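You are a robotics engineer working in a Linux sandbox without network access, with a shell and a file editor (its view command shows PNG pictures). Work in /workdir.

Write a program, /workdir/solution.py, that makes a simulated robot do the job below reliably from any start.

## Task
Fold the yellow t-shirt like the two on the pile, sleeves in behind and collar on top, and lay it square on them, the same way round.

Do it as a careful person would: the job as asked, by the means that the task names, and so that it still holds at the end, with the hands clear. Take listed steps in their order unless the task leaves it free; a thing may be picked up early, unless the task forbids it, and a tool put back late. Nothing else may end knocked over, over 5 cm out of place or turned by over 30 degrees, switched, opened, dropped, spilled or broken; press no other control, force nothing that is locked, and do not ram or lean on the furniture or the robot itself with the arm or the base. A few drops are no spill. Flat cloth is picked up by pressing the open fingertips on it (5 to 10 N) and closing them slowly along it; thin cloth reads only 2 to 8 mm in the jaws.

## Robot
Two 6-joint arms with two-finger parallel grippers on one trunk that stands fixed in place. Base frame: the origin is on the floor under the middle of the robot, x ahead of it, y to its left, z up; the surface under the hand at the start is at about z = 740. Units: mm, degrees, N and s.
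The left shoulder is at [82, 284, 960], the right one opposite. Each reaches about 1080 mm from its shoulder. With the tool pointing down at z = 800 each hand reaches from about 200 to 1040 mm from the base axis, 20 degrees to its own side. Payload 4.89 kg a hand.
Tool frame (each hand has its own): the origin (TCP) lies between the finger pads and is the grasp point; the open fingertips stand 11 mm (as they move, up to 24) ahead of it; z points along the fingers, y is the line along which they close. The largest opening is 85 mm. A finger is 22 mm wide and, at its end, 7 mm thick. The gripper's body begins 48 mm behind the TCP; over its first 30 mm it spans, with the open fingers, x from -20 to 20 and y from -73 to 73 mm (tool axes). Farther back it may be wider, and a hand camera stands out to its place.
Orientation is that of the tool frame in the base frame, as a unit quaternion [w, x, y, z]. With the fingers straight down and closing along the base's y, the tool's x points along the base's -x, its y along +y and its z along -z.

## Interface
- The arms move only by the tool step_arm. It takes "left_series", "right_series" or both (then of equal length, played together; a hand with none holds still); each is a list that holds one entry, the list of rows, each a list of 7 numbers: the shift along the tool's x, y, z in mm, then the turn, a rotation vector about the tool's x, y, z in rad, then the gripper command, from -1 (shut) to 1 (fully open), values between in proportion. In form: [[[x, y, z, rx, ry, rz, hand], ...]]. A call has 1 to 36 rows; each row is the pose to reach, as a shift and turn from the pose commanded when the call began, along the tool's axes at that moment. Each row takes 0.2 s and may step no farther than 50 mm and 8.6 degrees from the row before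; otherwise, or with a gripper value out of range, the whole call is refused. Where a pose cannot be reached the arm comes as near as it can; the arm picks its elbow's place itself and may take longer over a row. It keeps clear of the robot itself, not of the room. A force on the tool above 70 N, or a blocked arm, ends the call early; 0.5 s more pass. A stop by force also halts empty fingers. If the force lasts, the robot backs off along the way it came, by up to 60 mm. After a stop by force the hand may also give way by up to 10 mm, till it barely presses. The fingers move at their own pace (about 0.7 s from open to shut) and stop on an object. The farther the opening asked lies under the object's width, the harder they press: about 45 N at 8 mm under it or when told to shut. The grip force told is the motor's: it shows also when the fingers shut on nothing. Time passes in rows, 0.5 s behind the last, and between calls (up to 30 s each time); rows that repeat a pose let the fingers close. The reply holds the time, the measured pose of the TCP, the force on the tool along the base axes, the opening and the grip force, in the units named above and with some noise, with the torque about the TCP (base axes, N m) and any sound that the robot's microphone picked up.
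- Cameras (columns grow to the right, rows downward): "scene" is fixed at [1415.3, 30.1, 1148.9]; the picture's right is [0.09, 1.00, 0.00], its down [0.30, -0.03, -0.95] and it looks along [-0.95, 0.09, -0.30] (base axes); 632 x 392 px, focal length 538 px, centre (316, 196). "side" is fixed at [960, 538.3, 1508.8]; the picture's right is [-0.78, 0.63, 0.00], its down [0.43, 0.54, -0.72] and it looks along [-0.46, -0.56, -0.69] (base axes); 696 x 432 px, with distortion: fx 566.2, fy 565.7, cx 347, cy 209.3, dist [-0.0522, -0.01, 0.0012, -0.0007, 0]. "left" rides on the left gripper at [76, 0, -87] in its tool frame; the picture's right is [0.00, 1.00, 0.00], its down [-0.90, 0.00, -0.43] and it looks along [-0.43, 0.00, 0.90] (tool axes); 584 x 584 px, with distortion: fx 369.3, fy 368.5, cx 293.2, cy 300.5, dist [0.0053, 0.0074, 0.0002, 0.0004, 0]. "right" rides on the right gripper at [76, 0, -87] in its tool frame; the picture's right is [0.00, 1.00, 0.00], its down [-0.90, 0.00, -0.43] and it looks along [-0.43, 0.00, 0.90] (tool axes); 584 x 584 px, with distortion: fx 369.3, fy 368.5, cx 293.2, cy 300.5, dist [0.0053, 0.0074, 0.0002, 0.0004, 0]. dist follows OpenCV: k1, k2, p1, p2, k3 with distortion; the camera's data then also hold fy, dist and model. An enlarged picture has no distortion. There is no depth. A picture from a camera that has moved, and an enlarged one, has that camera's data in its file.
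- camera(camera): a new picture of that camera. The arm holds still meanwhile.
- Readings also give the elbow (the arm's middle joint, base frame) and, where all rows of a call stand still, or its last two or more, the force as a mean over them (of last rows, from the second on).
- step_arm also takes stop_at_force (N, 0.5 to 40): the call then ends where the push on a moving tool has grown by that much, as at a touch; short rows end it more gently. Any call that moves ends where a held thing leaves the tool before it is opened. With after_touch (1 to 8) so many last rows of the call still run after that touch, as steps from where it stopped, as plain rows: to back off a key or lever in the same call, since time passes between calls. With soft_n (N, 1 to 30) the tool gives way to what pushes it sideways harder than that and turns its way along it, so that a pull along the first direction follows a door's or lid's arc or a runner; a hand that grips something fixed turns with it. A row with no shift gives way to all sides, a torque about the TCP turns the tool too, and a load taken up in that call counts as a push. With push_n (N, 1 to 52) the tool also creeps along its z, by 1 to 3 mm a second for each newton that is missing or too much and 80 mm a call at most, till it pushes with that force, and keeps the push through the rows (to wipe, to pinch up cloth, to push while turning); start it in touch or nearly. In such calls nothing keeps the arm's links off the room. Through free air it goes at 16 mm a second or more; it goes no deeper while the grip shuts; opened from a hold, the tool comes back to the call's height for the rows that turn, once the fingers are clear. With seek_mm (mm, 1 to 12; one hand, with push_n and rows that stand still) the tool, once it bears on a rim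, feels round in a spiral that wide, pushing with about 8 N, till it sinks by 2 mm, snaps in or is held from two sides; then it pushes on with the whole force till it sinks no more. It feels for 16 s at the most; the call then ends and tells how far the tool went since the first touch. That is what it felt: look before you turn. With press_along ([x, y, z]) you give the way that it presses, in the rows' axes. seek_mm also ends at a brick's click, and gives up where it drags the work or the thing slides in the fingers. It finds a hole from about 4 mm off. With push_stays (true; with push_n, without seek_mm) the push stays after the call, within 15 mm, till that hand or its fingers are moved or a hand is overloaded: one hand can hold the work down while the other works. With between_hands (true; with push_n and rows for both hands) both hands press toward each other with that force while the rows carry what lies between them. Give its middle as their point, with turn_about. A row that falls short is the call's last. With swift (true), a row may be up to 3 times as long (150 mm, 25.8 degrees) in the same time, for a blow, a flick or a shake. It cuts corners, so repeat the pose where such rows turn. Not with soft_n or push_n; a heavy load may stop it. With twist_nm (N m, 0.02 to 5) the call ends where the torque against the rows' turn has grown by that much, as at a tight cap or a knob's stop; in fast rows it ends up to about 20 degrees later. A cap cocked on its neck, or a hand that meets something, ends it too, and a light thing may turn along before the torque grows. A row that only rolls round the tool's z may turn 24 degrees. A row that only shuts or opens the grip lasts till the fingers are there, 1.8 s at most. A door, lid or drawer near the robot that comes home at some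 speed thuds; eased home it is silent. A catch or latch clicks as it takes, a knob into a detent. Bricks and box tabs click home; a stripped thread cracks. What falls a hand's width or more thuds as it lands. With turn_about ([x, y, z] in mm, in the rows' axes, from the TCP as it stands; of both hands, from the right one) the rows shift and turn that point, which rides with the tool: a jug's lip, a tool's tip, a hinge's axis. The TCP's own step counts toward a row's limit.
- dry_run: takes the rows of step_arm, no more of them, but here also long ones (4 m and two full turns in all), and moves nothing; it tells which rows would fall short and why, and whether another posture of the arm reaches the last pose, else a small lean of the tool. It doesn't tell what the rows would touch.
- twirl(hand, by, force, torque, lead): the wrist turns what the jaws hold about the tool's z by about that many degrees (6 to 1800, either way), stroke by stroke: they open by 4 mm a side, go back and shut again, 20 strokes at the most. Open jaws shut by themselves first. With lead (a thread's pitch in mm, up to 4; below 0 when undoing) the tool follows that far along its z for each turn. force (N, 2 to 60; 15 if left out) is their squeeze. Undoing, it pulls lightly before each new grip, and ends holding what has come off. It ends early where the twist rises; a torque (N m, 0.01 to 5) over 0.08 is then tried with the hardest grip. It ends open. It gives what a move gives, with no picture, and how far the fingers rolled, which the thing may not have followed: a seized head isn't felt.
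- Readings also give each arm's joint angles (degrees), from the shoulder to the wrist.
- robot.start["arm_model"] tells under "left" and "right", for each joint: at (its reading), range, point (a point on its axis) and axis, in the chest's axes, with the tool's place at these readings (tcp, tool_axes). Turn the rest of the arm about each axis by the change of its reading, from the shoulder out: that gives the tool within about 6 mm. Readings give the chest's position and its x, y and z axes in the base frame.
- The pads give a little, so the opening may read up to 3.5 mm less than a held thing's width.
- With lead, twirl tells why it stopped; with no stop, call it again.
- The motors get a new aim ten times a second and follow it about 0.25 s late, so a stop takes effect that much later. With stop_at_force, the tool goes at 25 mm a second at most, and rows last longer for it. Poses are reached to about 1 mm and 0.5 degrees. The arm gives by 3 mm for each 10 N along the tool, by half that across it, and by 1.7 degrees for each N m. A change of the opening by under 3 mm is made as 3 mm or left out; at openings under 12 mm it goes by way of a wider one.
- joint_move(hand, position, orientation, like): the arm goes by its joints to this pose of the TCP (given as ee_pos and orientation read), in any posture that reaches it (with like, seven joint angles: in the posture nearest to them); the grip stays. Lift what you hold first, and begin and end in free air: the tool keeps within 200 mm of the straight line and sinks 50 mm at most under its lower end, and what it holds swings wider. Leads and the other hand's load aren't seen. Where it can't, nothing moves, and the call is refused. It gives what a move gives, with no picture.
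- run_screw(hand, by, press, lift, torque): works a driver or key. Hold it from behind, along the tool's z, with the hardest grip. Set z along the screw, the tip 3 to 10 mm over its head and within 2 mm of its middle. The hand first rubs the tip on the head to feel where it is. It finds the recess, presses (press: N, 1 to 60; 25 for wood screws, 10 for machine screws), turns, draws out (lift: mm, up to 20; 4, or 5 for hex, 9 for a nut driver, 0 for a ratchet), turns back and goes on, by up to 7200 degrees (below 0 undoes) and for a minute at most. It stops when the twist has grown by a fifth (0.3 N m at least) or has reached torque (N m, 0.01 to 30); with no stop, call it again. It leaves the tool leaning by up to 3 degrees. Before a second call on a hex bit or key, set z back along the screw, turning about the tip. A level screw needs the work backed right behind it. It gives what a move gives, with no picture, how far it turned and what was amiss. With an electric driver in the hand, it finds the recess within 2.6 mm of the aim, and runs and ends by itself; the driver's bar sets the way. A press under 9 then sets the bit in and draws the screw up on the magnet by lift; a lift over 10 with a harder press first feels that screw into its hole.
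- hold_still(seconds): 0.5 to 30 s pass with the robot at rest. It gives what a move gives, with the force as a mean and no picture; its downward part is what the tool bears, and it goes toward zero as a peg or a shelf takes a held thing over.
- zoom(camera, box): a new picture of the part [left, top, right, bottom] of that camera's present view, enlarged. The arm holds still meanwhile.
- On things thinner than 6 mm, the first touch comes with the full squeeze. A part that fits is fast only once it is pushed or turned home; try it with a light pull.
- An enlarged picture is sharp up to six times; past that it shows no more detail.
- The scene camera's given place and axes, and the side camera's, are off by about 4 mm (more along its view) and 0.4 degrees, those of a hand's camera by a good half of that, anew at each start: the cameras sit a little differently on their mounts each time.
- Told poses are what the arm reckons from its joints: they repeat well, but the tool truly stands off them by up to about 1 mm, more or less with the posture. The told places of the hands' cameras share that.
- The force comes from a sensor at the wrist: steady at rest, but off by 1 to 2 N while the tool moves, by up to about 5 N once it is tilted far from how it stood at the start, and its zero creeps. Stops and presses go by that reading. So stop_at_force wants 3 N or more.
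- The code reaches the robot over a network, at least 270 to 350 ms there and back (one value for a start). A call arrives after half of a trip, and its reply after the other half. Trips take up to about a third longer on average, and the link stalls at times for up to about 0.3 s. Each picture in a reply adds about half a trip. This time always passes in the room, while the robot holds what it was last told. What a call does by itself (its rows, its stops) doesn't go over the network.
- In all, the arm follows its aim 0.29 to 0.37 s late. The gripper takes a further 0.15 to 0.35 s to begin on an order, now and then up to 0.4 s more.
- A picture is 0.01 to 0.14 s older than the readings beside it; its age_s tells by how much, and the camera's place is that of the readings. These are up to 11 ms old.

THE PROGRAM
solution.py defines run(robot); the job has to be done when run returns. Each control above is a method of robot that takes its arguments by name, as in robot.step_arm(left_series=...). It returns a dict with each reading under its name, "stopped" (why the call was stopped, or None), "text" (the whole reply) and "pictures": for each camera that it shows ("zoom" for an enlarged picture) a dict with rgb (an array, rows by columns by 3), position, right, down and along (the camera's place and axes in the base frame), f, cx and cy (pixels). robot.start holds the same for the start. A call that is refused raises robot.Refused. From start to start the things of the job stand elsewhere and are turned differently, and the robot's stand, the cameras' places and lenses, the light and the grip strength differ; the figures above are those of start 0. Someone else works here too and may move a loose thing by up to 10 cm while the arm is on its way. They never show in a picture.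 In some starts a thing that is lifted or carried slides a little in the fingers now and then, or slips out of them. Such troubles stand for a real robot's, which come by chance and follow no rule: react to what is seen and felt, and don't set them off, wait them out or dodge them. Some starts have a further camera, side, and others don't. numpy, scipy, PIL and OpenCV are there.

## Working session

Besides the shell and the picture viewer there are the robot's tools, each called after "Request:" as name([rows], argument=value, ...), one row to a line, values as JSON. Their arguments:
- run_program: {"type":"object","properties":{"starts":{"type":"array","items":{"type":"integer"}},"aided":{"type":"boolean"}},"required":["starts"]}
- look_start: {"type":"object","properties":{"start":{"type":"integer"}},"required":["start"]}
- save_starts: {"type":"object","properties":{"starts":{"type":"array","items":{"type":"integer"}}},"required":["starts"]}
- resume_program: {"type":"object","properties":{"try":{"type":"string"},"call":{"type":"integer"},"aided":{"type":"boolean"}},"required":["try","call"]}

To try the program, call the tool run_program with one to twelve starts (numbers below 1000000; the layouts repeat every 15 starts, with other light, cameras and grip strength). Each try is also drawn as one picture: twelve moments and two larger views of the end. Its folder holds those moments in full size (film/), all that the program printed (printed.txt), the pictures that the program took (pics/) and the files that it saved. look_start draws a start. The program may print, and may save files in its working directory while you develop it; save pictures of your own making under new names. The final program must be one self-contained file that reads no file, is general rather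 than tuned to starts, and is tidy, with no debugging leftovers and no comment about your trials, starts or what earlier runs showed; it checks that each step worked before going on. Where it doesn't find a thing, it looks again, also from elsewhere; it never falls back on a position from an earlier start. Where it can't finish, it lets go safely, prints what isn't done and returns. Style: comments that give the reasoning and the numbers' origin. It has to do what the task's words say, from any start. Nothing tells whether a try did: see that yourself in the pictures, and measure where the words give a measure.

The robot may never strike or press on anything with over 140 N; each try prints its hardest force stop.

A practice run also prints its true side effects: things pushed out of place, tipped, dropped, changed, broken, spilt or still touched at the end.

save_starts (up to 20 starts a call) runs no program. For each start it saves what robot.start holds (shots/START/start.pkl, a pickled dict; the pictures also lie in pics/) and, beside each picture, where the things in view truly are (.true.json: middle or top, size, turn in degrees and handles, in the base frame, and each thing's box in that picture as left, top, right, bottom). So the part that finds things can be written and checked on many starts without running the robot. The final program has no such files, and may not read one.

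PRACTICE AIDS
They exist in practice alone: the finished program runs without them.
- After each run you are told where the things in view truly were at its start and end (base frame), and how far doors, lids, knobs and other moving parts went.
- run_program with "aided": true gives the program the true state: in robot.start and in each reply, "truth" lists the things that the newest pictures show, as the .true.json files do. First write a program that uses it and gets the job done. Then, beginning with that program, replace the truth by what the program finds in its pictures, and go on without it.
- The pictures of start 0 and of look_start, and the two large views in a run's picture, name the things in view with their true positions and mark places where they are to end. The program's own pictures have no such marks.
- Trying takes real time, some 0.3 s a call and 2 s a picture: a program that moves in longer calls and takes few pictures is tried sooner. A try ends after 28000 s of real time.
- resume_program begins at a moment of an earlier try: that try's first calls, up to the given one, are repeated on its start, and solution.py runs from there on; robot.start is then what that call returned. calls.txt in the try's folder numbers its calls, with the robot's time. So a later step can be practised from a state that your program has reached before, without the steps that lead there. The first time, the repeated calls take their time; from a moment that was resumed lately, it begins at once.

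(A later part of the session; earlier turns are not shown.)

```bash
cd /workdir; cat src/d_job.py | sed -n 1,470p
```

```text
# ---------------------------------------------------------------- the job

PRESS = 1.3          # mm that the fingertips are sent under the table top: 5 to 10 N on the cloth
TUNE = dict(plean=16, plow=1.5, longer=11, round=8, press=3.5, scoop=5, push=10, share=0.75, slant=0, hbite=32, hpress=4, hscoop=5, inset=11, both=1, extra=4, cextra=10, drop=24, open=34, back=4)
SPREAD = 70.0        # mm from the folded shirt's middle line to either hand, about 25 inside its sides
RIM = 9.0            # mm by which a folded shirt's rounded rim makes it look small from above


class Hold:
    """A way of holding the shirt up: the mm between the hands, that they part by at a time and
    that hang under them; and, as (u, v) from the hands, half of the cloth that a lay leaves and
    where fingers come down next."""

    def __init__(self, span, step, hang, cloth, fingers):
        self.span, self.step, self.hang, self.cloth, self.fingers = span, step, hang, cloth, fingers


# The shirt is 315 mm wide, 420 over its sleeves and 425 long.
BY_ENDS = Hold(420, 22, 330, ((0, -15), (110, -15), (215, -15), (180, 60), (165, 160), (0, 130), (60, 265), (165, 265)),
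               ((150, 290),))
BY_HEM = Hold(285, 11, 410, ((0, -15), (80, -15), (160, -15), (160, 40), (160, 90), (160, 140), (160, 190), (170, 225),
                         (195, 250), (210, 310), (175, 355), (120, 380), (0, 130), (0, 270), (55, 405)),
              ((0, -32), (176, 15), (215, 295), (80, 420)))


def over(value):
    return np.maximum(value, 0)


def one_push(off):
    """The axis along which to push a pile that has this (u, v) to go, and how much of that one push
    does. The pads' friction carries it along at a slant of up to 17 degrees."""
    ahead = np.sign(off) * (np.arange(2) == abs(off).argmax(-1)[..., None])
    most = abs(off).max(-1, keepdims=True) * np.where(ahead, 1, 0.3)
    return ahead, np.clip(off, -most, most)


class Job:
    def __init__(self, robot):
        self.hands = Hands(robot)
        self.lanes = {hand: self.hands.at[hand][1] for hand in HANDS}
        self.room = Grid(vec(650, -100), vec(600, 1100), 5.0)
        self.coarse = Grid(vec(600, -100), vec(460, 900), 20.0)
        self.level = TABLE
        self.last_grips = []
        self.home = None                 # the pile's own frame, while it stands elsewhere
        self.cover = None                # the shirt's outline in the pile's frame, while it lies on it
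        self.lays = 0

    # ------------------------------------------------------------ finding things

    def survey(self):
        """Map the table and the arms' reach, and feel how high table and pile are."""
        self.search()
        self.low = {hand: self.lean_needed(hand, TABLE + 10) for hand in HANDS}
        self.high = {hand: self.lean_needed(hand, TABLE + BY_HEM.hang + 15) for hand in HANDS}
        self.main = min(HANDS, key=lambda hand: norm(self.pile_at - self.hands.arm[hand].base[:2]))
        self.feel_heights()

    def search(self):
        """Look over the whole table for the shirt and the pile."""
        hands, pictures = self.hands, []
        # Looking down and ahead is enough as a rule; then to either side.
        for yaw, lean in ((0, -20), (0, 15), (40, 10), (-40, 10)):
            hands.move({hand: [pose((470, self.lanes[hand]), TABLE + 510, yaw, WIDE, lean * way(yaw))] for hand in HANDS})
            hands.settle()
            pictures += [hands.picture(hand) for hand in HANDS]
            if len(pictures) > 2 and self.map_table(pictures):
                return
        raise GiveUp("the yellow shirt and the pile were not both found")

    def map_table(self, pictures):
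        views = [self.room.view(picture, TABLE) for picture in pictures]
        bare = [seen & ~morph(is_yellow(rgb), cv2.MORPH_DILATE, 1) for rgb, seen in views]
        green = sum(np.minimum(greenness(rgb), 25) * shown for (rgb, _), shown in zip(views, bare)) / np.maximum(sum(bare), 1)
        table = np.pad(largest(morph(morph(green > 11, cv2.MORPH_CLOSE, 2), cv2.MORPH_OPEN, 4)), 60)
        # Along x and y, bridge up to 500 mm that things on it hide, and cut off what is under 200 long.
        table = ndimage.binary_closing(table, np.ones((101, 1))) | ndimage.binary_closing(table, np.ones((1, 101)))
        table = ndimage.binary_opening(ndimage.binary_opening(table, np.ones((41, 1))), np.ones((1, 41)))[60:-60, 60:-60]
        views = [self.room.view(picture, TABLE + 10) for picture in pictures]
        yellow, red = (largest(table & morph(np.any([test(rgb) & seen for rgb, seen in views], 0), cv2.MORPH_OPEN, 2))
                       for test in (is_yellow, is_red))
        if min(yellow.sum(), red.sum()) * self.room.cell ** 2 < 120 ** 2:
            return False
        self.shirt_at, self.pile_at = self.room.xy[yellow].mean(0), self.room.xy[red].mean(0)
        self.table = self.room.depth(table)
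        return True

    def lean_needed(self, hand, z):
        """A map of the lean that the hand needs to be at height z; 500 where none will do."""
        xy, base = self.coarse.xy.reshape(-1, 2), self.hands.arm[hand].base
        needed = np.full(len(xy), 500.0)
        for lean in sorted(range(-42, 67, 6), key=abs):
            rest = np.flatnonzero(needed == 500)
            out, poses = xy[rest] - base[:2], np.zeros((len(rest), 7))
            poses[:, XY], poses[:, Z], poses[:, YAW] = xy[rest], z, bearing(out.T) - 90 * np.sign(base[1])
            poses[:, LEAN] = lean * out / norm(out)[:, None]
            needed[rest[self.hands.can(hand, poses)]] = abs(lean)
        return needed.reshape(self.coarse.shape)

    def feel_heights(self):
        hands, top = self.hands, TABLE + 40                # two folded shirts
        for _ in range(4):
            self.pile = self.find_pile(self.pile_at, top)
            if self.pile is None:
                self.search()
                continue
            felt = hands.feel(self.main, self.pile.frame.origin, top)
            self.pile = felt and felt > TABLE + 20 and self.find_pile(self.pile.frame.origin, felt)
            if self.pile:
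                break
        else:
            raise GiveUp("the top of the pile was not found")
        hands.ground = lambda xy: np.where(self.pile.distance(xy) < 20, self.pile.top, self.level)
        # A bare spot, near where the work will be.
        xy = self.room.xy
        bare = xy[(self.table > 80) & (self.pile.distance(xy) > 90) & (norm(xy - self.shirt_at) > 280)]
        level = hands.feel(self.main, bare[np.argmin(norm(bare - vec(480, self.pile.frame.origin[1])))], TABLE)
        if level is None:
            raise GiveUp("the table was not felt")
        self.level = level

    def find_pile(self, near, top):
        for height in (380, 520, 620):
            pile = Pile(Grid(near, 300, 1.0), self.hands.look(lift(near, top), height, hands=self.by_reach(near)), top)
            if pile.found:
                near = pile.frame.origin
                if pile.whole:
                    return pile
        return None

    def see_pile(self):
        """Where the pile is now. Where the shirt hides it, the shirt's own outline has to tell;
        failing that, it is taken to be where it was last seen or pushed."""
        known = self.pile
        if self.cover is not None:
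            frame, misfit = self.see_stack().follow(known.frame, *self.cover)
            if misfit < 8 and norm(frame.origin - known.frame.origin) < 110:
                known.frame = frame
            return
        pile = self.find_pile(known.frame.origin, known.top)
        if pile and max(abs(pile.width - known.width), abs(pile.length - known.length)) < 12:
            known.frame = Frame(pile.frame.origin, pile.frame.axis * np.sign(pile.frame.axis @ known.frame.axis))

    def see_stack(self):
        self.shirt_at = self.pile.frame.origin
        return self.see_shirt(520, self.pile.top - self.level + 15)

    def by_reach(self, xy):
        return sorted(HANDS, key=lambda hand: self.coarse.read(self.low[hand], xy, 500) - 15 * (hand == self.main))

    def see_shirt(self, height=620, z=5):
        """The whole shirt from above, with its outline z mm over the table."""
        for _ in range(4):
            picture = self.hands.look(lift(self.shirt_at, self.level), height, hands=self.by_reach(self.shirt_at))
            cloth = Cloth(Grid(self.shirt_at, 400, 2.0), [picture], self.level + z)
            if cloth.found:
                off, self.shirt_at = norm(cloth.centre - self.shirt_at), cloth.centre
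                if cloth.whole and off < 130:
                    return cloth
            else:
                self.search()
            height = 680
        raise GiveUp("the yellow shirt is not in sight")

    def can_pinch(self, grip):
        """Whether both fingers would come down on the table."""
        fingers = grip.fingers()
        return min(self.room.read(self.table, fingers).min(), self.pile.distance(fingers).min() - 8) > self.hands.reserve

    # ------------------------------------------------------------ opening it out

    def open_out(self):
        """Lift and lay the shirt until it lies flat on its front; gives its outline and hem."""
        self.cover, by_hem = None, 0
        while self.lays < 30:
            self.lays += 1
            try:
                cloth = self.see_shirt()
                # A t-shirt is about 1.7 times as wide open as folded.
                hem = find_hem(cloth, 1.35 * self.pile.width, 1.95 * self.pile.width)
                if hem and self.is_flat(cloth, hem) and not self.is_face_up(cloth, hem) and self.can_finish(hem.frame):
                    return cloth, hem
                if self.pile.distance(cloth.centre) < 0:
                    self.take_off_pile()
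                elif hem and by_hem < 6 and self.lay_by_hem(cloth, hem):
                    by_hem += 1
                else:
                    by_hem = 0
                    self.lay_by_ends(cloth)
            except Mishap:
                self.put_down()
        raise GiveUp("the shirt could not be laid out flat")

    def is_flat(self, cloth, hem):
        """Full length, straight sides up to the armpits, and a sleeve out on either side."""
        length, half = cloth.reach(hem.frame.origin, hem.frame.axis), hem.width / 2
        heights = length * np.linspace(0.1, 0.5, 5)
        # The pile's corner or the table's edge may hide a little of a seam.
        seams = np.array([hem.frame.at(side * half, heights) for side in (1, -1)])
        free = (self.pile.distance(seams) > 10) & (self.room.read(self.table, seams) > 0)
        bulge = abs(cloth.sides(hem.frame, heights) - half)
        sleeves = cloth.sides(hem.frame, length * np.linspace(0.62, 0.85, 6))
        shoulders = cloth.sides(hem.frame, [length * 0.87])
        return (1.22 < length / hem.width < 1.42 and (bulge < np.where(free, 14, 30)).all()
                and sleeves.max(1).min() > half + 15 and shoulders.min() > 0.75 * half)

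    def is_face_up(self, cloth, hem):
        """The print is on the chest. None if the shirt is too short, as its top is then turned over."""
        if cloth.reach(hem.frame.origin, hem.frame.axis) < 1.1 * hem.width:
            return None
        return cloth.shows_print(hem.frame.at(0, 0.88 * hem.width))

    def lay_by_hem(self, cloth, hem):
        along = hem.line[1]
        left, right = (edge_grip(hem.corner[side] + side * 17 * along, left_of(along), 26, 14) for side in (1, -1))
        # Laid on away from its collar it keeps the same side down; laid towards it, it turns over.
        spins = {True: (0,), False: (180,), None: (180, 0)}[self.is_face_up(cloth, hem)]
        return any(self.lay_out(cloth, (left, right.reversed()), BY_HEM, bearing(hem.frame.axis) + spin, last)
                   for last in (True, False) for spin in spins)

    def lay_by_ends(self, cloth):
        # Views from both sides cut away what a tall heap hides of the table between its limbs.
        target, pictures = lift(cloth.centre, self.level), [cloth.picture]
        for side in (1, -1):
            aside = vec(-60, 170 * side)
            pictures.append(self.hands.look(target, 430, aside, self.by_reach(cloth.centre + aside)))
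        cloth = Cloth(Grid(cloth.centre, 400, 2.0), pictures, self.level + 6)
        if not cloth.found:
            return
        ends = cloth.ends(self.can_pinch)
        pairs = [pair for pair in itertools.combinations(ends, 2) if norm(pair[0].xy - pair[1].xy) > 150]

        def merit(pair):
            again = all(any(norm(grip.xy - xy) < 90 for xy in self.last_grips) for grip in pair)
            # A long straight edge between two ends is most likely the hem.
            chord = norm(pair[0].xy - pair[1].xy)
            straight = 0.85 < chord / self.pile.width < 1.8 and cloth.joins(pair[0].xy, pair[1].xy)
            return sum(grip.merit for grip in pair) + min(chord, 320) / 500 + 0.5 * straight - again

        for pair in sorted(pairs, key=merit, reverse=True)[:3]:
            if self.lay_out(cloth, pair, BY_ENDS):
                return
        self.drag(cloth, sorted(ends, key=lambda grip: -grip.merit))

    def places_to_lay(self, hold):
        """Where the hands could end a lay, best first: (cost, their middle, the way they go)."""
        ends, found = self.room.xy[::2, ::2][self.table[::2, ::2] > 0], []
        ends = ends[self.coarse.read(self.low[self.main], ends, 500) < 400]
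        for heading in [*range(130, 231, 10), *range(-55, 56, 5)]:
            frame = Frame((0, 0), -way(heading))

            def room(u, v):
                xy = ends + frame.at(u, v)
                return self.room.read(self.table, xy, -99), self.pile.distance(xy)

            def lean(maps, hand, u, v):
                return self.coarse.read(maps[hand], ends + frame.at(u, v), 500)

            # Costs count as degrees of lean. Hands side by side have the most room.
            cost = 0.15 * abs(wrap(2 * heading)) / 2 + 0.01 * norm(ends - self.pile.frame.origin)
            # The last lay must go roughly the way that the pile's collar points, and the one before
            # it the opposite way.
            astray = abs(wrap(heading - bearing(self.pile.frame.axis)))
            cost += 1.5 * np.clip(astray - 70, 0, 20) if hold is BY_HEM else 40 * (astray < 90)
            for hand, side in zip(HANDS, np.sign(frame.across[1]) * vec(1, -1)):
                # Cloth may hang over the table's edge a little, but fingers need the table under them.
                for u, v in hold.cloth:
                    inside, clear = room(side * u, v)
                    cost += 0.15 * over(10 - inside) + over(-25 - inside) + 0.1 * over(30 - clear) + over(8 - clear)
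                for u, v in hold.fingers:
                    inside, clear = room(side * u, v)
                    cost += 0.3 * over(35 - inside) + 1.5 * over(12 - inside) + 0.2 * over(45 - clear) + 2 * over(18 - clear)
                    cost += 0.6 * lean(self.low, self.main if hold is BY_HEM else hand, side * u, v)
                # Where the shirt's far end first comes down.
                for u in (50, 150):
                    inside, clear = room(side * u, hold.hang + 35)
                    cost += 0.03 * over(-inside) + 0.1 * over(-clear)
                start = side * hold.span / 2, hold.hang + 35
                cost += 0.5 * lean(self.low, hand, start[0], 0) + 0.2 * lean(self.high, hand, *start)
                cost += over(200 - self.off_other_arm(hand, ends + frame.at(*start)))
                if hold is BY_HEM:
                    # Both hands will have to come down at the hem, and then at the shoulders.
                    cost += 0.5 * over(lean(self.low, hand, side * SPREAD, -10) - 15)
                    cost += 0.25 * over(340 - self.off_other_arm(hand, ends + frame.at(side * SPREAD, hold.hang)))
            for _ in range(8):
                k = cost.argmin()
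                found.append((cost[k], ends[k], heading))
                cost[norm(ends - ends[k]) < 25] = np.inf
        return sorted(found, key=lambda place: place[0])

    def off_other_arm(self, hand, xy):
        """Mm from the other arm's base. Its shoulder and upper arm fill the room around and beyond it."""
        off = xy - self.hands.arm[other(hand)].base[:2]
        return np.hypot(off[:, 0], over(off[:, 1] * (1 if hand == "left" else -1)))

    def lay_way(self, end, heading, span, length, flips):
        """Both hands' waypoints, from where the shirt hangs just clear of the table to its release.
        They go down at 35 degrees until its end trails, then at 45, at which it lies down without
        being dragged or left slack. Unflipped, the hands' cameras are on the outside."""
        ahead, ways = way(heading), {}
        across = left_of(ahead) * np.sign(ahead[0])
        for hand, side, flip in zip(HANDS, (1, -1), flips):
            xy = end + side * across * span / 2
            yaw = self.hands.yaw_for(hand, xy - ahead * length / 2, bearing(-side * across) + flip)
            ways[hand] = [pose(xy - back * ahead, self.level + height, yaw, opening, -lean * ahead)
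                          for back, height, lean, opening in (
                              (length + 35, length + 15, 36, 0), (length - 55, length - 50, 30, 0),
                              (40, 50, 28, 0), (0, 15, 28, 0), (0, 15, 28, 28), (-26, 30, 22, 28), (-26, 130, 0, 28))]
        return ways

    def places_by_hem(self, natural, last):
        """The places for a last lay, or else for one that turns the shirt towards the best of those.
        Two hands can only turn it round in steps, of 100 degrees at the most."""
        places = self.places_to_lay(BY_HEM)
        lasts = [place for place in places if way(place[2]) @ self.pile.frame.axis > 0]
        return sorted(((cost + 0.5 * over(abs(wrap(heading - natural)) - 55) + (not last) * (abs(wrap(heading - lasts[0][2])) - 100),
                        end, heading) for cost, end, heading in (lasts if last else places) if abs(wrap(heading - natural)) <= 100),
                      key=lambda place: place[0])

    def plan_lay(self, grips, hold, natural, last):
        """The best lay that both arms can do: their pinches, their way up, and lay_way's arguments.
        Each grip closes square to the way in which its cloth will be pulled, to its own right."""
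        hands, apart = self.hands, np.clip(norm(grips[0].xy - grips[1].xy) - 15, 150, hold.span)

        # The wrists lean apart if the arms are too near each other.
        @functools.cache
        def pinches(pair, flips):
            with hands.keeping(0):
                for splay in (0, 14):
                    leans = np.outer((splay, -splay), unit(pair[1].xy - pair[0].xy))
                    pinch = {hand: hands.pinch_way(hand, grip, self.level - PRESS, flip, lean)
                             for hand, grip, flip, lean in zip(HANDS, pair, flips, leans)}
                    if all(pinch.values()) and hands.fit(pinch):
                        return pinch
            return None

        dead_ends = 0
        for cost, end, heading in self.places_by_hem(natural, last) if hold is BY_HEM else self.places_to_lay(hold):
            if cost > 300 or dead_ends > 20:
                break
            spin = 0 if natural is None else wrap(heading - natural)
            to_left = way(heading - spin + 90 * np.sign(way(heading)[0]))
            pair = tuple(sorted(grips, key=lambda grip: -grip.xy @ to_left))
            for flips in itertools.product((0, 180), repeat=2):
                pinch = pinches(pair, flips)
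                if not pinch:
                    continue
                narrow, wide = (self.lay_way(end, heading, width, hold.hang, flips) for width in (apart, hold.span + 15))
                # Up first, so that the cloth leaves the table before it is carried anywhere near the pile.
                up = {}
                for hand in HANDS:
                    first, top = pinch[hand][-1], narrow[hand][0]
                    up[hand] = [altered(first, z=first[Z] + 30),
                                altered(0.7 * first + 0.3 * top, z=self.level + 0.85 * hold.hang), top]
                if (hands.fit({hand: up[hand] + wide[hand] for hand in HANDS})
                        and hands.rows({hand: pinch[hand] + up[hand] + wide[hand] for hand in HANDS})):
                    if not last or self.can_finish(Frame(end + 18 * way(heading), -way(heading))):
                        return pinch, up, end, heading, flips
                    dead_ends += 1
                    break
        return None

    def make_room(self, cloth, plan):
        """Slide the pile aside, if that lets `plan` succeed."""
        self.see_pile()
        steps = np.array([(u, 0.0) for u in (-130, 130, -260, 260, -390, 390)])
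        # The shirt is about to be lifted, so the pile and the fingers may brush it.
        with self.hands.keeping(-35):
            costs = self.pushes((0, 0), steps, cloth.edge[::8])[0] + self.pushes(steps, self.way_home())[0]
        for step in steps[costs < 90]:
            with self.pile_imagined_at(step):
                helps = plan()
            if helps:
                self.slide_pile([step])
                return True
        return False

    def lay_out(self, cloth, grips, hold, natural=None, last=False):
        """Lift the shirt by two grips, pull it taut between them and lay it down. False if the
        hands can't. `natural` is the heading that leaves the wanted side down with no turn; after a
        `last` lay it must be possible to fold the shirt where it lies."""
        def planned(reserve):
            with self.hands.keeping(reserve):
                return self.plan_lay(grips, hold, natural, last)

        if not all(map(self.can_pinch, grips)) or last and not self.places_by_hem(natural, last):
            return False
        for reserve in (20, 10, 0):
            plan = planned(reserve)
            if not plan and last and self.make_room(cloth, functools.partial(planned, reserve)):
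                plan = planned(reserve) or planned(0)
            if plan:
                break
        else:
            return False
        hands, (pinch, up, end, heading, flips), span = self.hands, plan, hold.span + 15

        def lay(width, shift=(0, 0)):
            return self.lay_way(Frame(end, way(heading)).at(*shift), heading, width, hold.hang, flips)

        self.last_grips = [grip.xy for grip in grips]
        hands.pinch(pinch)
        self.shirt_at = end - way(heading) * hold.cloth[-1][1] / 2
        hands.move(up)
        taut = self.pull_taut(lambda width: {hand: way_[:1] for hand, way_ in lay(width).items()}, hold)
        # If the hands are not as far apart as planned, the arms may need the lay to end elsewhere.
        shifts = sorted(itertools.product(range(-150, 151, 25), (0, -25, -60, -100)), key=norm)
        lays = (lay(width, shift) for width in (taut, min(taut, span)) for shift in shifts)
        ways = next((ways for ways in lays if hands.rows(ways, 42)), lay(taut))
        hands.move(ways, stride=42)
        self.last_grips = [ways[hand][3][XY] for hand in HANDS]
        return True

    def pull_taut(self, parted, hold):
        """Part the hands until the cloth pulls with 1 N, and give their distance. A weak grip lets
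        go at 3 N, which is as little as a moving hand can feel: so they go by steps and feel at
        rest. Once it is straight, the cloth takes about 10 mm a newton."""
        hands, slack = self.hands, np.inf
        while True:
            hands.settle()
            between = hands.at["right"][XY] - hands.at["left"][XY]
            width, pull = norm(between), (hands.force("left") - hands.force("right"))[:2] @ unit(between) / 2
            slack = min(slack, pull)
            log('pull', width, round(pull - slack, 2), hands.force("left").tolist(), hands.force("right").tolist())
            # Well short of the span, it is more likely noise or a twist, which a harder pull undoes.
            if pull - slack > np.interp(width / hold.span, (0.8, 0.97), (2.0, 0.9)):
                return width - 10 * over(pull - slack - 1)
            if width > hold.span + 110 or not hands.rows(parted(width + hold.step)):
                return width
            hands.move(parted(width + hold.step))

    def drag(self, cloth, ends):
        """With one hand, draw the shirt out to where both can work on it: by one of these grips, or
        else by any part."""
        pile = self.pile
        spots = sorted(cloth.grid.xy[::10, ::10][cloth.depth[::10, ::10] > 16], key=lambda xy: -norm(xy - cloth.centre))
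        for grip in [*ends, *(Grip(xy, pile.frame.across, 50) for xy in spots)]:
            on_pile = pile.distance(grip.fingers()).min() < -20
            if not (on_pile or self.can_pinch(grip)):
                continue
            for hand, flip in itertools.product(self.by_reach(grip.xy), (0, 180)):
                pinch = self.hands.pinch_way(hand, grip, pile.top if on_pile else self.level - PRESS, flip)
                if pinch and self.hands.strain(hand, pinch) < np.inf:
                    self.hands.pinch({hand: pinch})
                    self.draw_out(hand)
                    self.see_pile()
                    return
        raise GiveUp("no part of the shirt is within reach")

    def take_off_pile(self):
        """A pinch across the very tip of the collar takes no other layer, so the folds fall open."""
        cloth, frame = self.see_stack(), self.pile.frame
        u, v = frame.own(cloth.edge)
        tips = [cloth.edge[np.argmax(v - 0.3 * abs(u - side * 45))] for side in (1, -1)]
        self.drag(cloth, [Grip(tip - 12 * frame.axis, frame.across, 44) for tip in tips if self.lays % 3])

    def put_down(self):
        """Open the hands and lift them. What hangs from one is first drawn out along the table."""
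        hands = self.hands
        for _ in range(3):
            try:
                high = [hand for hand in HANDS if hands.holds(hand) and hands.at[hand][Z] > self.level + 60]
                for hand in HANDS:
                    if hand not in high[-1:] and hands.at[hand][OPENING] == 0:
                        hands.let_go(hand)
                if high:
                    self.draw_out(high[-1])
```

```bash
cd /workdir; cat src/d_job.py | sed -n 470,930p
```

```text
                    self.draw_out(high[-1])
                return
            except Mishap:
                continue
        raise GiveUp("the shirt could not be laid down")

    def draw_out(self, hand):
        hands, now = self.hands, self.hands.at[hand]
        _, end, heading = self.places_to_lay(BY_ENDS)[0]
        self.shirt_at = middle = end - 130 * way(heading)
        side = left_of(way(heading)) * np.sign(way(heading)[0]) * np.sign(hands.arm[hand].base[1])
        for (back, height), flip in itertools.product(((240, 480), (120, 420), (0, 380), (-100, 300)), (0, 180)):
            yaw = hands.yaw_for(hand, middle, bearing(side) + flip)
            way_ = [altered(now, z=max(now[Z], self.level + 250)), pose(middle - back * side, self.level + height, yaw, 0),
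                    pose(middle + 170 * side, self.level + 45, yaw, 0), pose(middle + 200 * side, self.level + 15, yaw, 0)]
            if hands.strain(hand, way_) < np.inf:
                hands.move({hand: way_})
                break
        hands.let_go(hand)

    # ------------------------------------------------------------ folding

    def fold_ways(self, hand, onwards, edge, inward, goal, bite, onto):
        """A hand's ways, as (pinch, arc), to turn an edge over so that it comes to lie at `goal`,
        pointing `onwards`, and to let it go `onto` mm over the table."""
        # Where the outer finger has no room beside the edge, it comes down on the cloth.
        for outside in (12, 5, -5, -15, -25, -35, -45):
            bite = max(bite, 24 - outside)
            grip = edge_grip(edge, inward, bite, outside)
            if self.can_pinch(grip):
                break
        else:
            return
        travel, spin = (goal - bite * onwards) - (edge + bite * inward), wrap(bearing(onwards) - bearing(inward))
        for flip in (0, 180):
            pinch = self.hands.pinch_way(hand, grip, self.level - PRESS, flip)
            if pinch:
                first = pinch[-1]
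                arc = [altered(first, xy=first[XY] + share * travel, z=self.level + share * onto + rise * norm(travel),
                               yaw=first[YAW] + share * spin, lean=first[LEAN] - lean * onwards)
                       for share, rise, lean in ARC]
                yield pinch, arc + release(arc[-1], onwards, bite)

    def fold(self, onwards, edges):
        """Turn two edges over at once, which leaves the straightest fold; if the hands can't, the first."""
        hands, plans = self.hands, []
        if len(edges) == 2 and TUNE["both"]:
            for order in (HANDS, HANDS[::-1]):
                for ways in itertools.product(*(self.fold_ways(hand, onwards, *edge) for hand, edge in zip(order, edges))):
                    rows = hands.rows({hand: pinch + arc for hand, (pinch, arc) in zip(order, ways)})
                    leans = [norm(pinch[0][LEAN]) for pinch, _ in ways]
                    if rows and max(leans) < 32:
                        plans.append((len(rows["left"]) + sum(leans), dict(zip(order, ways))))
        if not plans:
            plans = [(hands.strain(hand, pinch + arc) + 8 * (hand != self.main), {hand: (pinch, arc)})
                     for hand in HANDS for pinch, arc in self.fold_ways(hand, onwards, *edges[0])]
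        strain, plan = min(plans, key=lambda plan: plan[0], default=(np.inf, None))
        if strain == np.inf:
            raise Mishap("an edge is out of reach")
        log('fold', list(plan), [np.round(norm(p[0][0][LEAN])) for p in plan.values()])
        try:
            hands.pinch({hand: pinch for hand, (pinch, _) in plan.items()})
            hands.move({hand: arc for hand, (_, arc) in plan.items()}, stride=32)
        except Mishap:
            for hand in plan:
                hands.let_go(hand)         # the next look tells what is left to do

    def fold_sides(self, cloth, hem):
        """Fold both sides onto the back, to the pile's width, each by its sleeve and its hem."""
        frame, half = hem.frame, (self.pile.width + RIM) / 2
        length = cloth.reach(frame.origin, frame.axis)
        for side in (1, -1):
            for tries in itertools.count():
                edges = [part(cloth, frame, side, half, hem.width, length) for part in (self.sleeve, self.corner)]
                edges = [edge for edge in edges if side * frame.own(edge[0])[0] > half + 22]
                if not edges:
                    break
                if tries == 6:
                    raise Mishap("a side does not stay folded")
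                self.fold(-side * frame.across, [(*edge[:3], edge[3] + 2 * over(tries - 1), edge[4]) for edge in edges])
                # The other half's outline, which this fold leaves alone, tells if the shirt has shifted.
                u, v = frame.own(cloth.edge[::4])
                cloth = self.see_shirt(560, 8)
                frame, misfit = cloth.follow(frame, u[side * u < 30], v[side * u < 30])
                if misfit > 8:
                    raise Mishap("the shirt is out of shape")
        return cloth, frame.axis

    @staticmethod
    def sleeve(cloth, frame, side, half, width, length):
        extra = TUNE['extra']
        v = TUNE['share'] * length
        out = cloth.reach(frame.at(0, v), side * frame.across)
        goal = frame.at(side * (2 * (half - extra) - out + 9), v + TUNE['slant'])
        return frame.at(side * out, v), -side * frame.across, goal, 22, 21

    @staticmethod
    def corner(cloth, frame, side, half, width, length, up=30):
        extra = TUNE['cextra']
        u, v = frame.own(cloth.edge)
        k = np.argmax(side * u - 0.8 * v)
        low, edge, high = cloth.edge[(k - side * np.array([5, up // 2, up // 2 + 14])) % len(u)]
        goal = frame.at(side * (2 * (half - extra) - width / 2 + 9), up + 5)
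        return edge, side * left_of(unit(low - high)), goal, 18, 17

    def side_by_side(self, grips, path, press, scoop, trails):
        """Both hands' pinches at two grips on one edge, and their waypoints along a path; None if
        they can't follow it. The path's poses are for the point midway between the hands, with the
        angle by which the pair has turned as their yaw."""
        hands, grips = self.hands, sorted(grips, key=lambda grip: -grip.xy[1])
        half = dict(zip(HANDS, np.outer((0.5, -0.5), grips[1].end - grips[0].end)))

        # The cameras go on the outside. The wrists lean apart as far as they need to, and the
        # fingers trail less than the path asks where the robot's own shoulders are in the way.
        @functools.cache
        def pinches(splay):
            pinch = {hand: self.can_pinch(grip) and hands.pinch_way(
                hand, grip, self.level - press, 180 * (left_of(half[hand]) @ grip.across < 0),
                splay * unit(half[hand]) - scoop * grip.across) for hand, grip in zip(HANDS, grips)}
            return all(pinch.values()) and hands.fit(pinch) and pinch

        for trail, splay in itertools.product(trails, range(0, int(29 - 0.7 * hands.reserve), 7)):
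            pinch, onward = pinches(splay), {hand: [] for hand in HANDS}
            if not pinch:
                continue
            for hand, middle in itertools.product(HANDS, path):
                # A pinch gathers the cloth a little; 2 mm more a side keep it straight.
                inward = way(bearing(half[hand]) + middle[YAW])
                onward[hand].append(altered(middle, middle[XY] - (norm(half[hand]) + 2) * inward,
                                            yaw=middle[YAW] + pinch[hand][-1][YAW], lean=trail * middle[LEAN] + splay * inward))
            if hands.fit(onward) and hands.rows({hand: pinch[hand] + onward[hand] for hand in HANDS}, 32):
                self.used = trail, splay
                return pinch, onward
        return None

    def plan_hem(self, frame, corners, length):
        """The hands' pinches and waypoints that fold the hem up so that the shirt can then be carried
        to the pile, and its middle. The frame lies on the hem; `corners` are the (u, v) to grip."""
        ahead, bite, folded = frame.axis, TUNE["hbite"], self.pile.length + RIM + TUNE['longer']
        # Where a side's flap stands out beyond the hem, the bite is deeper by as much.
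        grips = [edge_grip(frame.at(u, v), ahead, bite - min(v, 0), 13) for u, v in corners]
        spin = wrap(bearing(frame.across) - bearing(grips[0].end - grips[1].end))
        # The hands first draw the shirt straight and square, and further if its shoulders lie too
        # near the robot or the table's edge.
        for drawn in range(15, 201, 35):
            if self.room.read(self.table, frame.at(vec(-80, 80), length + 10 - drawn)).min() < self.hands.reserve:
                continue
            # The round of the fold takes up 8 mm of either half, and up to 15 mm of the draw only stretch it.
            travel = (2 * (length - folded - TUNE["round"] - bite) + min(0.3 * drawn, 15)) * ahead
            path = [pose(frame.at(0, bite - drawn), self.level + 12, spin, 0)]
            path += [pose(path[0][XY] + share * travel, self.level + share * 36 + rise * norm(travel), spin, 0, -lean * ahead)
                     for share, rise, lean in ARC]
            middle = frame.at(0, length - folded / 2 - drawn + min(0.3 * drawn, 15))
            plan = self.side_by_side(grips, path + release(path[-1], ahead, bite), TUNE["hpress"], TUNE["hscoop"], (1, 0.6, 0.2))
            self.hused = plan and (self.used, drawn)
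            if plan and self.plan_stack(Frame(middle, ahead), folded, folded / 2 - 18) is not None:
                return *plan, middle
        return None

    def can_finish(self, frame):
        """Whether a shirt that lies flat with its hem at this frame can be folded and stacked."""
        return frame.axis @ self.pile.frame.axis < 0 and self.plan_hem(frame, ((80, 0), (-80, 0)), BY_HEM.hang + 20) is not None

    def with_reserve(self, planner, *arguments):
        """A plan with as much room for errors as can be had; None if there is none at all."""
        for reserve in (12, 0):
            with self.hands.keeping(reserve):
                plan = planner(*arguments)
            if plan is not None:
                return plan
        return None

    def fold_hem(self, cloth, axis):
        """With both hands, fold the hem up to the shoulders."""
        for _ in range(3):
            middle, width, length = cloth.oblong(axis)
            if length < 1.2 * self.pile.length:
                return cloth, middle.axis
            if length < 1.7 * self.pile.length or abs(width - self.pile.width - RIM) > 30:
                break
            # The hem's middle is the body's own edge. The hands go to the very corners, where
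            # body and flap are one: further in, a pinch may take only the flap.
            hem = Frame(middle.at(0, -np.median([cloth.run(middle.at(u, 0), -middle.axis) for u in (-20, 0, 20)])), middle.axis)
            corners = []
            for side, reaches in zip((1, -1), cloth.sides(hem, (20, 35, 50))):
                u = side * min(reaches.min() - TUNE["inset"], width / 2 - 10)
                corners.append((u, 60 - cloth.run(hem.at(u, 60), -hem.axis)))
            log('hem corners', np.array(corners), hem.own(cloth.edge)[1].max())
            plan = self.with_reserve(self.plan_hem, hem, corners, hem.own(cloth.edge)[1].max())
            if plan is None:
                break
            try:
                self.hands.pinch(plan[0])
                self.hands.move(plan[1], stride=32)
                self.shirt_at = plan[2]
            except Mishap:
                self.put_down()
            cloth = self.see_shirt(520, 15)
        raise Mishap("the hem could not be folded up")

    # ------------------------------------------------------------ onto the pile

    @staticmethod
    def measure(cloth, axis):
        """A folded shirt's frame and length, and the v of its shoulders' edge at the hands."""
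        frame, _, length = cloth.oblong(axis)
        return frame, length, np.mean([cloth.run(frame.at(side * SPREAD, 0), frame.axis) for side in (1, -1)])

    def plan_carry(self, frame, length, shoulders):
        """Lift the folded shirt by its shoulders, hem and all, and lay it down over its fold,
        which turns its front up."""
        back, ends = -frame.axis, [frame.at(side * SPREAD, 0) for side in (1, -1)]
        # The longer it is, the further the hem lies from the shoulders, and the pinch must take it too.
        bite, top, target = np.clip(length - self.pile.length + 42, 64, 76), self.pile.top, self.pile.frame
        grips = [edge_grip(end - shoulders * back, back, bite, min(16, WIDE - bite)) for end in ends]
        start, hang = frame.at(0, shoulders - bite), length / 2 + shoulders - bite + 12
        # As the pile is pushed back, the shirt creeps a little the same way.
        ahead, end = target.axis, target.place((0, shoulders - bite + TUNE['back']) - 6 * unit(self.way_home()))
        spin = wrap(bearing(ahead) - bearing(back))
        path = [pose(start + 10 * back, self.level + 45, 0, 0),
                pose(start + 0.6 * hang * back, self.level + hang + 15, 0, 0),
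                pose(start + 0.7 * hang * back, top + hang + 35, 0, 0)]
        path += [pose(end - behind * ahead, top + height, spin, 0, -lean * ahead)
                 for behind, height, lean in ((hang + 25, hang + 25, 0), (hang - 5, hang - 8, 7), (0.55 * hang, 0.68 * hang, 18),
                                              (30, 58, 32), (0, TUNE['drop'], 35))]
        # From upright fingers the collar might fall back on the chest.
        trails = (1,) if self.hands.reserve else (1, 0.7)
        return self.side_by_side(grips, path + release(path[-1], ahead, bite, TUNE['open']), TUNE["press"], TUNE["scoop"], trails)

    def plan_stack(self, frame, length, shoulders):
        """The pile's best way, as stops (u, v), to where both hands can lay this folded shirt on it."""
        pile, half = self.pile, vec(self.pile.width, self.pile.length) / 2
        u, v = np.meshgrid(np.linspace(-0.5, 0.5, 5) * (pile.width + RIM), np.linspace(-0.5, 0.5, 5) * length)
        goals = np.array(list(itertools.product(np.arange(-600.0, 601, 20), np.arange(-400.0, 401, 20))))
        # It goes there directly, or by way of its own place if it has been moved before.
        shirt, vias = frame.at(u.ravel(), v.ravel()), np.array([(0, 0), self.way_home()])
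        costs, corners = zip(*(self.pushes(via, goals, shirt) for via in vias))
        costs = costs + self.pushes((0, 0), vias, shirt)[0][:, None]
        cost = costs.min(0) + self.pushes(goals, self.way_home())[0]
        # Up to 15 degrees of lean do no harm.
        for (hand, side), end in itertools.product(zip(HANDS, np.sign(pile.frame.across[1]) * vec(1, -1)), (1, -1)):
            place = pile.frame.place(goals + (side * SPREAD, end * (half[1] - 45)))
            cost += over(self.coarse.read(self.low[hand], place, 500) - 15)
        # With no reserve left to give up, the search goes further.
        count, most = (6, 170) if self.hands.reserve else (14, 240)
        for _ in range(count):
            k = cost.argmin()
            if cost[k] > most:
                break
            with self.pile_imagined_at(goals[k]):
                if self.plan_carry(frame, length, shoulders):
                    route = costs[:, k].argmin()
                    return vias[route], corners[route][k], goals[k]
            cost[norm(goals - goals[k]) < 35] = np.inf
        return None

    @contextlib.contextmanager
    def pile_imagined_at(self, shift):
        """Plan as if the pile had been pushed to this (u, v)."""
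        here, home = self.pile.frame, self.home
        self.pile.frame, self.home = Frame(here.at(*shift), here.axis), home or here
        try:
            yield
        finally:
            self.pile.frame, self.home = here, home

    def way_home(self):
        return vec(0, 0) if self.home is None else vec(*self.pile.frame.own(self.home.origin))

    def pushes(self, starts, goals, things=()):
        """What it costs to push the pile from each start to its goal, given as (u, v) from where it is
        now, and where that way turns. It goes across and along in either order, or at a slant, and has
        to stay on the table and clear of these points. Costs count as degrees of lean."""
        frame, half = self.pile.frame, vec(self.pile.width, self.pile.length) / 2
        starts, goals = np.broadcast_arrays(starts, goals)
        corners = np.array([np.where((1, 0), goals, starts), np.where((0, 1), goals, starts),
                            starts + one_push(goals - starts)[1]])
        cost = np.zeros(corners.shape[:2])
        for start, end in ((starts, corners), (corners, goals)):
            ahead = one_push(end - start)[0]
            behind = start - ahead * (half + 50)
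            leg = TUNE["push"] + 0.01 * norm(end - start)
            leg += np.min([self.push_lean(hand, frame.place(behind), frame.place(ahead) - frame.origin) for hand in HANDS], 0)
            for corner in itertools.product((1, -1), repeat=2):
                leg += over(-self.room.read(self.table, frame.place(end + corner * half), -99))
            if len(things):
                points = np.column_stack(frame.own(things))[:, None, None]
                clear = np.minimum((abs(points - (start + end) / 2) - abs(end - start) / 2 - half).max(-1),
                                   norm(points - behind) - 30).min(0) - self.hands.reserve
                leg += 0.3 * over(45 - clear) + 8 * over(22 - clear)
            cost += leg * (norm(end - start) > 18)
        return cost.min(0), corners[cost.argmin(0), np.arange(cost.shape[1])]

    def push_lean(self, hand, xy, direction):
        """What the lean costs that a hand needs to push at xy. To the side it lifts one of the two
        fingers, and backwards it lets them touch the upper shirt first."""
        lean, out = self.coarse.read(self.low[hand], xy, 500), xy - self.hands.arm[hand].base[:2]
        aside = abs(out[..., 0] * direction[..., 1] - out[..., 1] * direction[..., 0]) / norm(out)
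        return lean + 4 * over(lean * aside - 8) + over(-lean * dot(out, direction) / norm(out) - 6)

    def push_pile(self, direction, travel, half):
        """Push the pile by its side, `half` from its middle, with both open fingertips, which keeps it
        from turning. They lead the hand, so that they touch only the lowest shirt, and keep under
        the middle of its rounded rim, or they would ride up on it."""
        hands, plans = self.hands, []
        # Their path goes through the pile's middle. A fingertip is 11 mm from its middle to its edge.
        touch = self.pile.frame.origin - (half + RIM / 2 + 11) * travel / (travel @ direction)
        for hand, flip, lean in itertools.product(HANDS, (0, 180), (TUNE['plean'], 8)):
            low = [hands.pinch_pose(hand, xy, self.level + TUNE['plow'], bearing(direction) + flip, WIDE, lean * direction)
                   for xy in (touch - 30 * direction, touch - 5 * direction, touch + travel, touch + travel - 32 * direction)]
            if all(step is not None for step in low):
                way_ = [altered(low[0], z=self.level + 150), *low, altered(low[-1], z=self.level + 150)]
                # A lean to the side lifts one of the fingers.
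                askew = sum(abs(step[LEAN] @ direction - TUNE['plean']) + 3 * abs(step[LEAN] @ left_of(direction)) for step in low[1:3])
                plans.append((hands.strain(hand, way_) + askew, hand, way_))
        strain, hand, way_ = min(plans, key=lambda plan: plan[0], default=[np.inf] * 3)
        if strain == np.inf:
            raise GiveUp("no hand can push the pile")
        log('push', hand, np.round(travel), [np.round([w[LEAN] @ direction, w[LEAN] @ left_of(direction)]).tolist() for w in way_[1:4]])
        hands.move({hand: [altered(hands.at[hand], z=max(hands.at[hand][Z], self.level + 150)), way_[0],
                           altered(way_[1], z=self.level + 95)]})
        hands.move({hand: [altered(way_[1], z=way_[1][Z] + 6)]}, stop_at_force=10)
        # The pile slides at a few newtons. After a stop, the next push starts from a new look.
        if hands.at[hand][Z] < way_[1][Z] + 14:
            hands.move({hand: way_[1:4]}, stop_at_force=25)
        share = over(1 - (way_[3][XY] - hands.at[hand][XY]) @ direction / (travel @ direction))
        self.pile.frame = Frame(self.pile.frame.origin + share * travel, self.pile.frame.axis)
        back = altered(hands.at[hand], xy=hands.at[hand][XY] - 32 * direction, z=hands.at[hand][Z] + 4)
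        hands.move({hand: [back, altered(back, z=self.level + 150)]})

    def slide_pile(self, stops):
        """Push the pile to each of these (u, v) in turn, until it is seen to be there."""
        pile = self.pile
        for goal in [pile.frame.at(*stop) for stop in stops]:
            for tries in itertools.count():
                # The pile turns to suit the fingers, so these keep to its first bearing.
                axes = Frame((0, 0), (self.home or pile.frame).axis)
                ahead, travel = one_push(vec(*axes.own(goal - pile.frame.origin)))
                if travel @ ahead < 18:
                    break
                if tries == 8:
                    raise GiveUp("the pile does not slide where it should")
                self.home = self.home or pile.frame
                self.push_pile(axes.place(ahead), axes.place(travel), abs(ahead) @ (pile.width, pile.length) / 2)
                self.see_pile()

    def return_pile(self):
        if self.home is not None:
            goal = self.way_home()
            self.slide_pile((self.pushes((0, 0), [goal])[1][0], goal))
            self.home = None

    def stack(self, cloth, axis):
        """Lay the folded shirt on the pile. That takes both hands, so a pile that only one of them
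        reaches is slid nearer for it."""
        self.see_pile()
        stops = self.with_reserve(self.plan_stack, *self.measure(cloth, axis))
        if stops is None:
            raise Mishap("the hands can't carry the shirt to the pile")
        self.slide_pile(stops)
        for _ in range(3):
            plan = self.plan_carry(*self.measure(self.see_shirt(520, 15), axis))
            if plan is None:
                break
            try:
                self.hands.pinch(plan[0])
            except Mishap:
                self.put_down()
                continue
            self.shirt_at = self.pile.frame.origin
            self.hands.move(plan[1], stride=32)
            cloth = self.see_stack()
            if self.pile.distance(cloth.centre) > -40:
                raise Mishap("the shirt came down beside the pile")
            self.cover = self.pile.frame.own(cloth.edge[::4])
            return
        raise Mishap("the folded shirt could not be picked up")

    def worst_flaw(self):
        """The shirt's worst flaw on the pile, as a share of what is allowed, and its name."""
        pile, cloth = self.pile, self.see_stack()
        if not cloth.shows_print(pile.frame.at(0, -0.15 * pile.length)):
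            return np.inf, "its front is not on top"
        frame, width, length = cloth.oblong(pile.frame.axis)
        size, outline = vec(pile.width, pile.length) + RIM, np.array(pile.frame.own(cloth.edge))
        low, high = outline.min(1), outline.max(1)
        # Where the pile shows beside the shirt, that tells the offset of their edges directly.
        red = morph(is_red(cloth.rgb) & ~cloth.mask, cv2.MORPH_OPEN, 2) & (pile.distance(cloth.grid.xy) < 60)
        both = np.hstack([outline, pile.frame.own(cloth.grid.xy[red])])
        # The shirt stands higher than the pile's rounded rim, and so hides 6 mm of it.
        offsets = np.r_[low + size / 2, high - size / 2, low - both.min(1) + 6, both.max(1) - high + 6]
        across, along = frame.own(cloth.edge)
        fold = [cloth.run(frame.at(share * width, 0), -frame.axis) for share in np.linspace(-0.4, 0.4, 9)]
        # The collar's seams and the lettering at the fold are dark lines that belong there.
        u, v = frame.own(cloth.grid.xy)
        plain = (np.hypot(u / 62, (v - length / 2) / 72) > 1) & (v > 38 - length / 2)
        # 25 and 15 mm are the task's limits. Neck and shoulders alone leave a tenth of the oblong empty.
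        flaws = [(abs(high - low - size).max() / 25, "it is not the size of the others"),
                 (abs(offsets).max() / 25, "its edges are off the pile's"),
                 ((abs(across).max() - width / 2) / 15, "a part of it sticks out"),
                 (abs(wrap(bearing(frame.axis) - bearing(pile.frame.axis))) / 10, "it lies askew"),
                 (np.ptp(fold) / 20, "its fold is crooked"),
                 ((1 - cloth.area / np.ptp(across) / np.ptp(along)) / 0.18, "it is not square"),
                 (cloth.creases(plain) / 700, "it is creased")]
        log('flaws', [round(float(f[0]), 2) for f in flaws])
        return max(flaws)

    # ------------------------------------------------------------ the whole job

    def work(self):
        self.survey()
        # A result near the limits is worth doing again at first, as the measures are good to 5 mm.
        for allowed in (0.8, 0.85, 0.95, 1, 1):
            try:
                self.stack(*self.fold_hem(*self.fold_sides(*self.open_out())))
                self.return_pile()
                flaw, reason = self.worst_flaw()
                if flaw <= allowed:
                    return
            except Mishap as mishap:
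                reason = mishap
                self.put_down()
            print("Not neat yet:", reason)
        raise GiveUp(reason)

    def leave(self):
        """Lay down what the hands hold, and bring the pile back if it was moved."""
        self.put_down()
        if self.home is not None:
            self.see_pile()
            self.return_pile()


# A fold's arc as (share of the way, rise over that way's length, trailing lean): up and down at
# about 50 degrees, so that the flap neither pulls nor pushes the rest. The fingers trail more and
# more, to leave the edge pointing onwards.
ARC = ((0.08, 0.2, 0), (0.28, 0.43, 6), (0.5, 0.58, 19), (0.72, 0.47, 29), (0.9, 0.22, 38), (1, 0, 42))


def release(last, onwards, bite, opening=22):
    """Waypoints that open the fingers and draw them off an edge, the way that it points."""
    free = altered(last, opening=opening)
    return [free, altered(free, xy=free[XY] + (bite + 10) * onwards, z=free[Z] + 8),
            altered(free, xy=free[XY] + (bite + 10) * onwards, z=free[Z] + 70, lean=0.5 * free[LEAN])]


def run(robot):
    job = Job(robot)
    try:
        job.work()
        print("The yellow t-shirt lies folded on the pile.")
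    except (GiveUp, Mishap, robot.Refused) as reason:
        print("Not done: the yellow t-shirt is not neatly on the pile;", reason)
        try:
            job.leave()
        except (GiveUp, Mishap, robot.Refused) as reason:
            print("Things could not all be put back;", reason)
```

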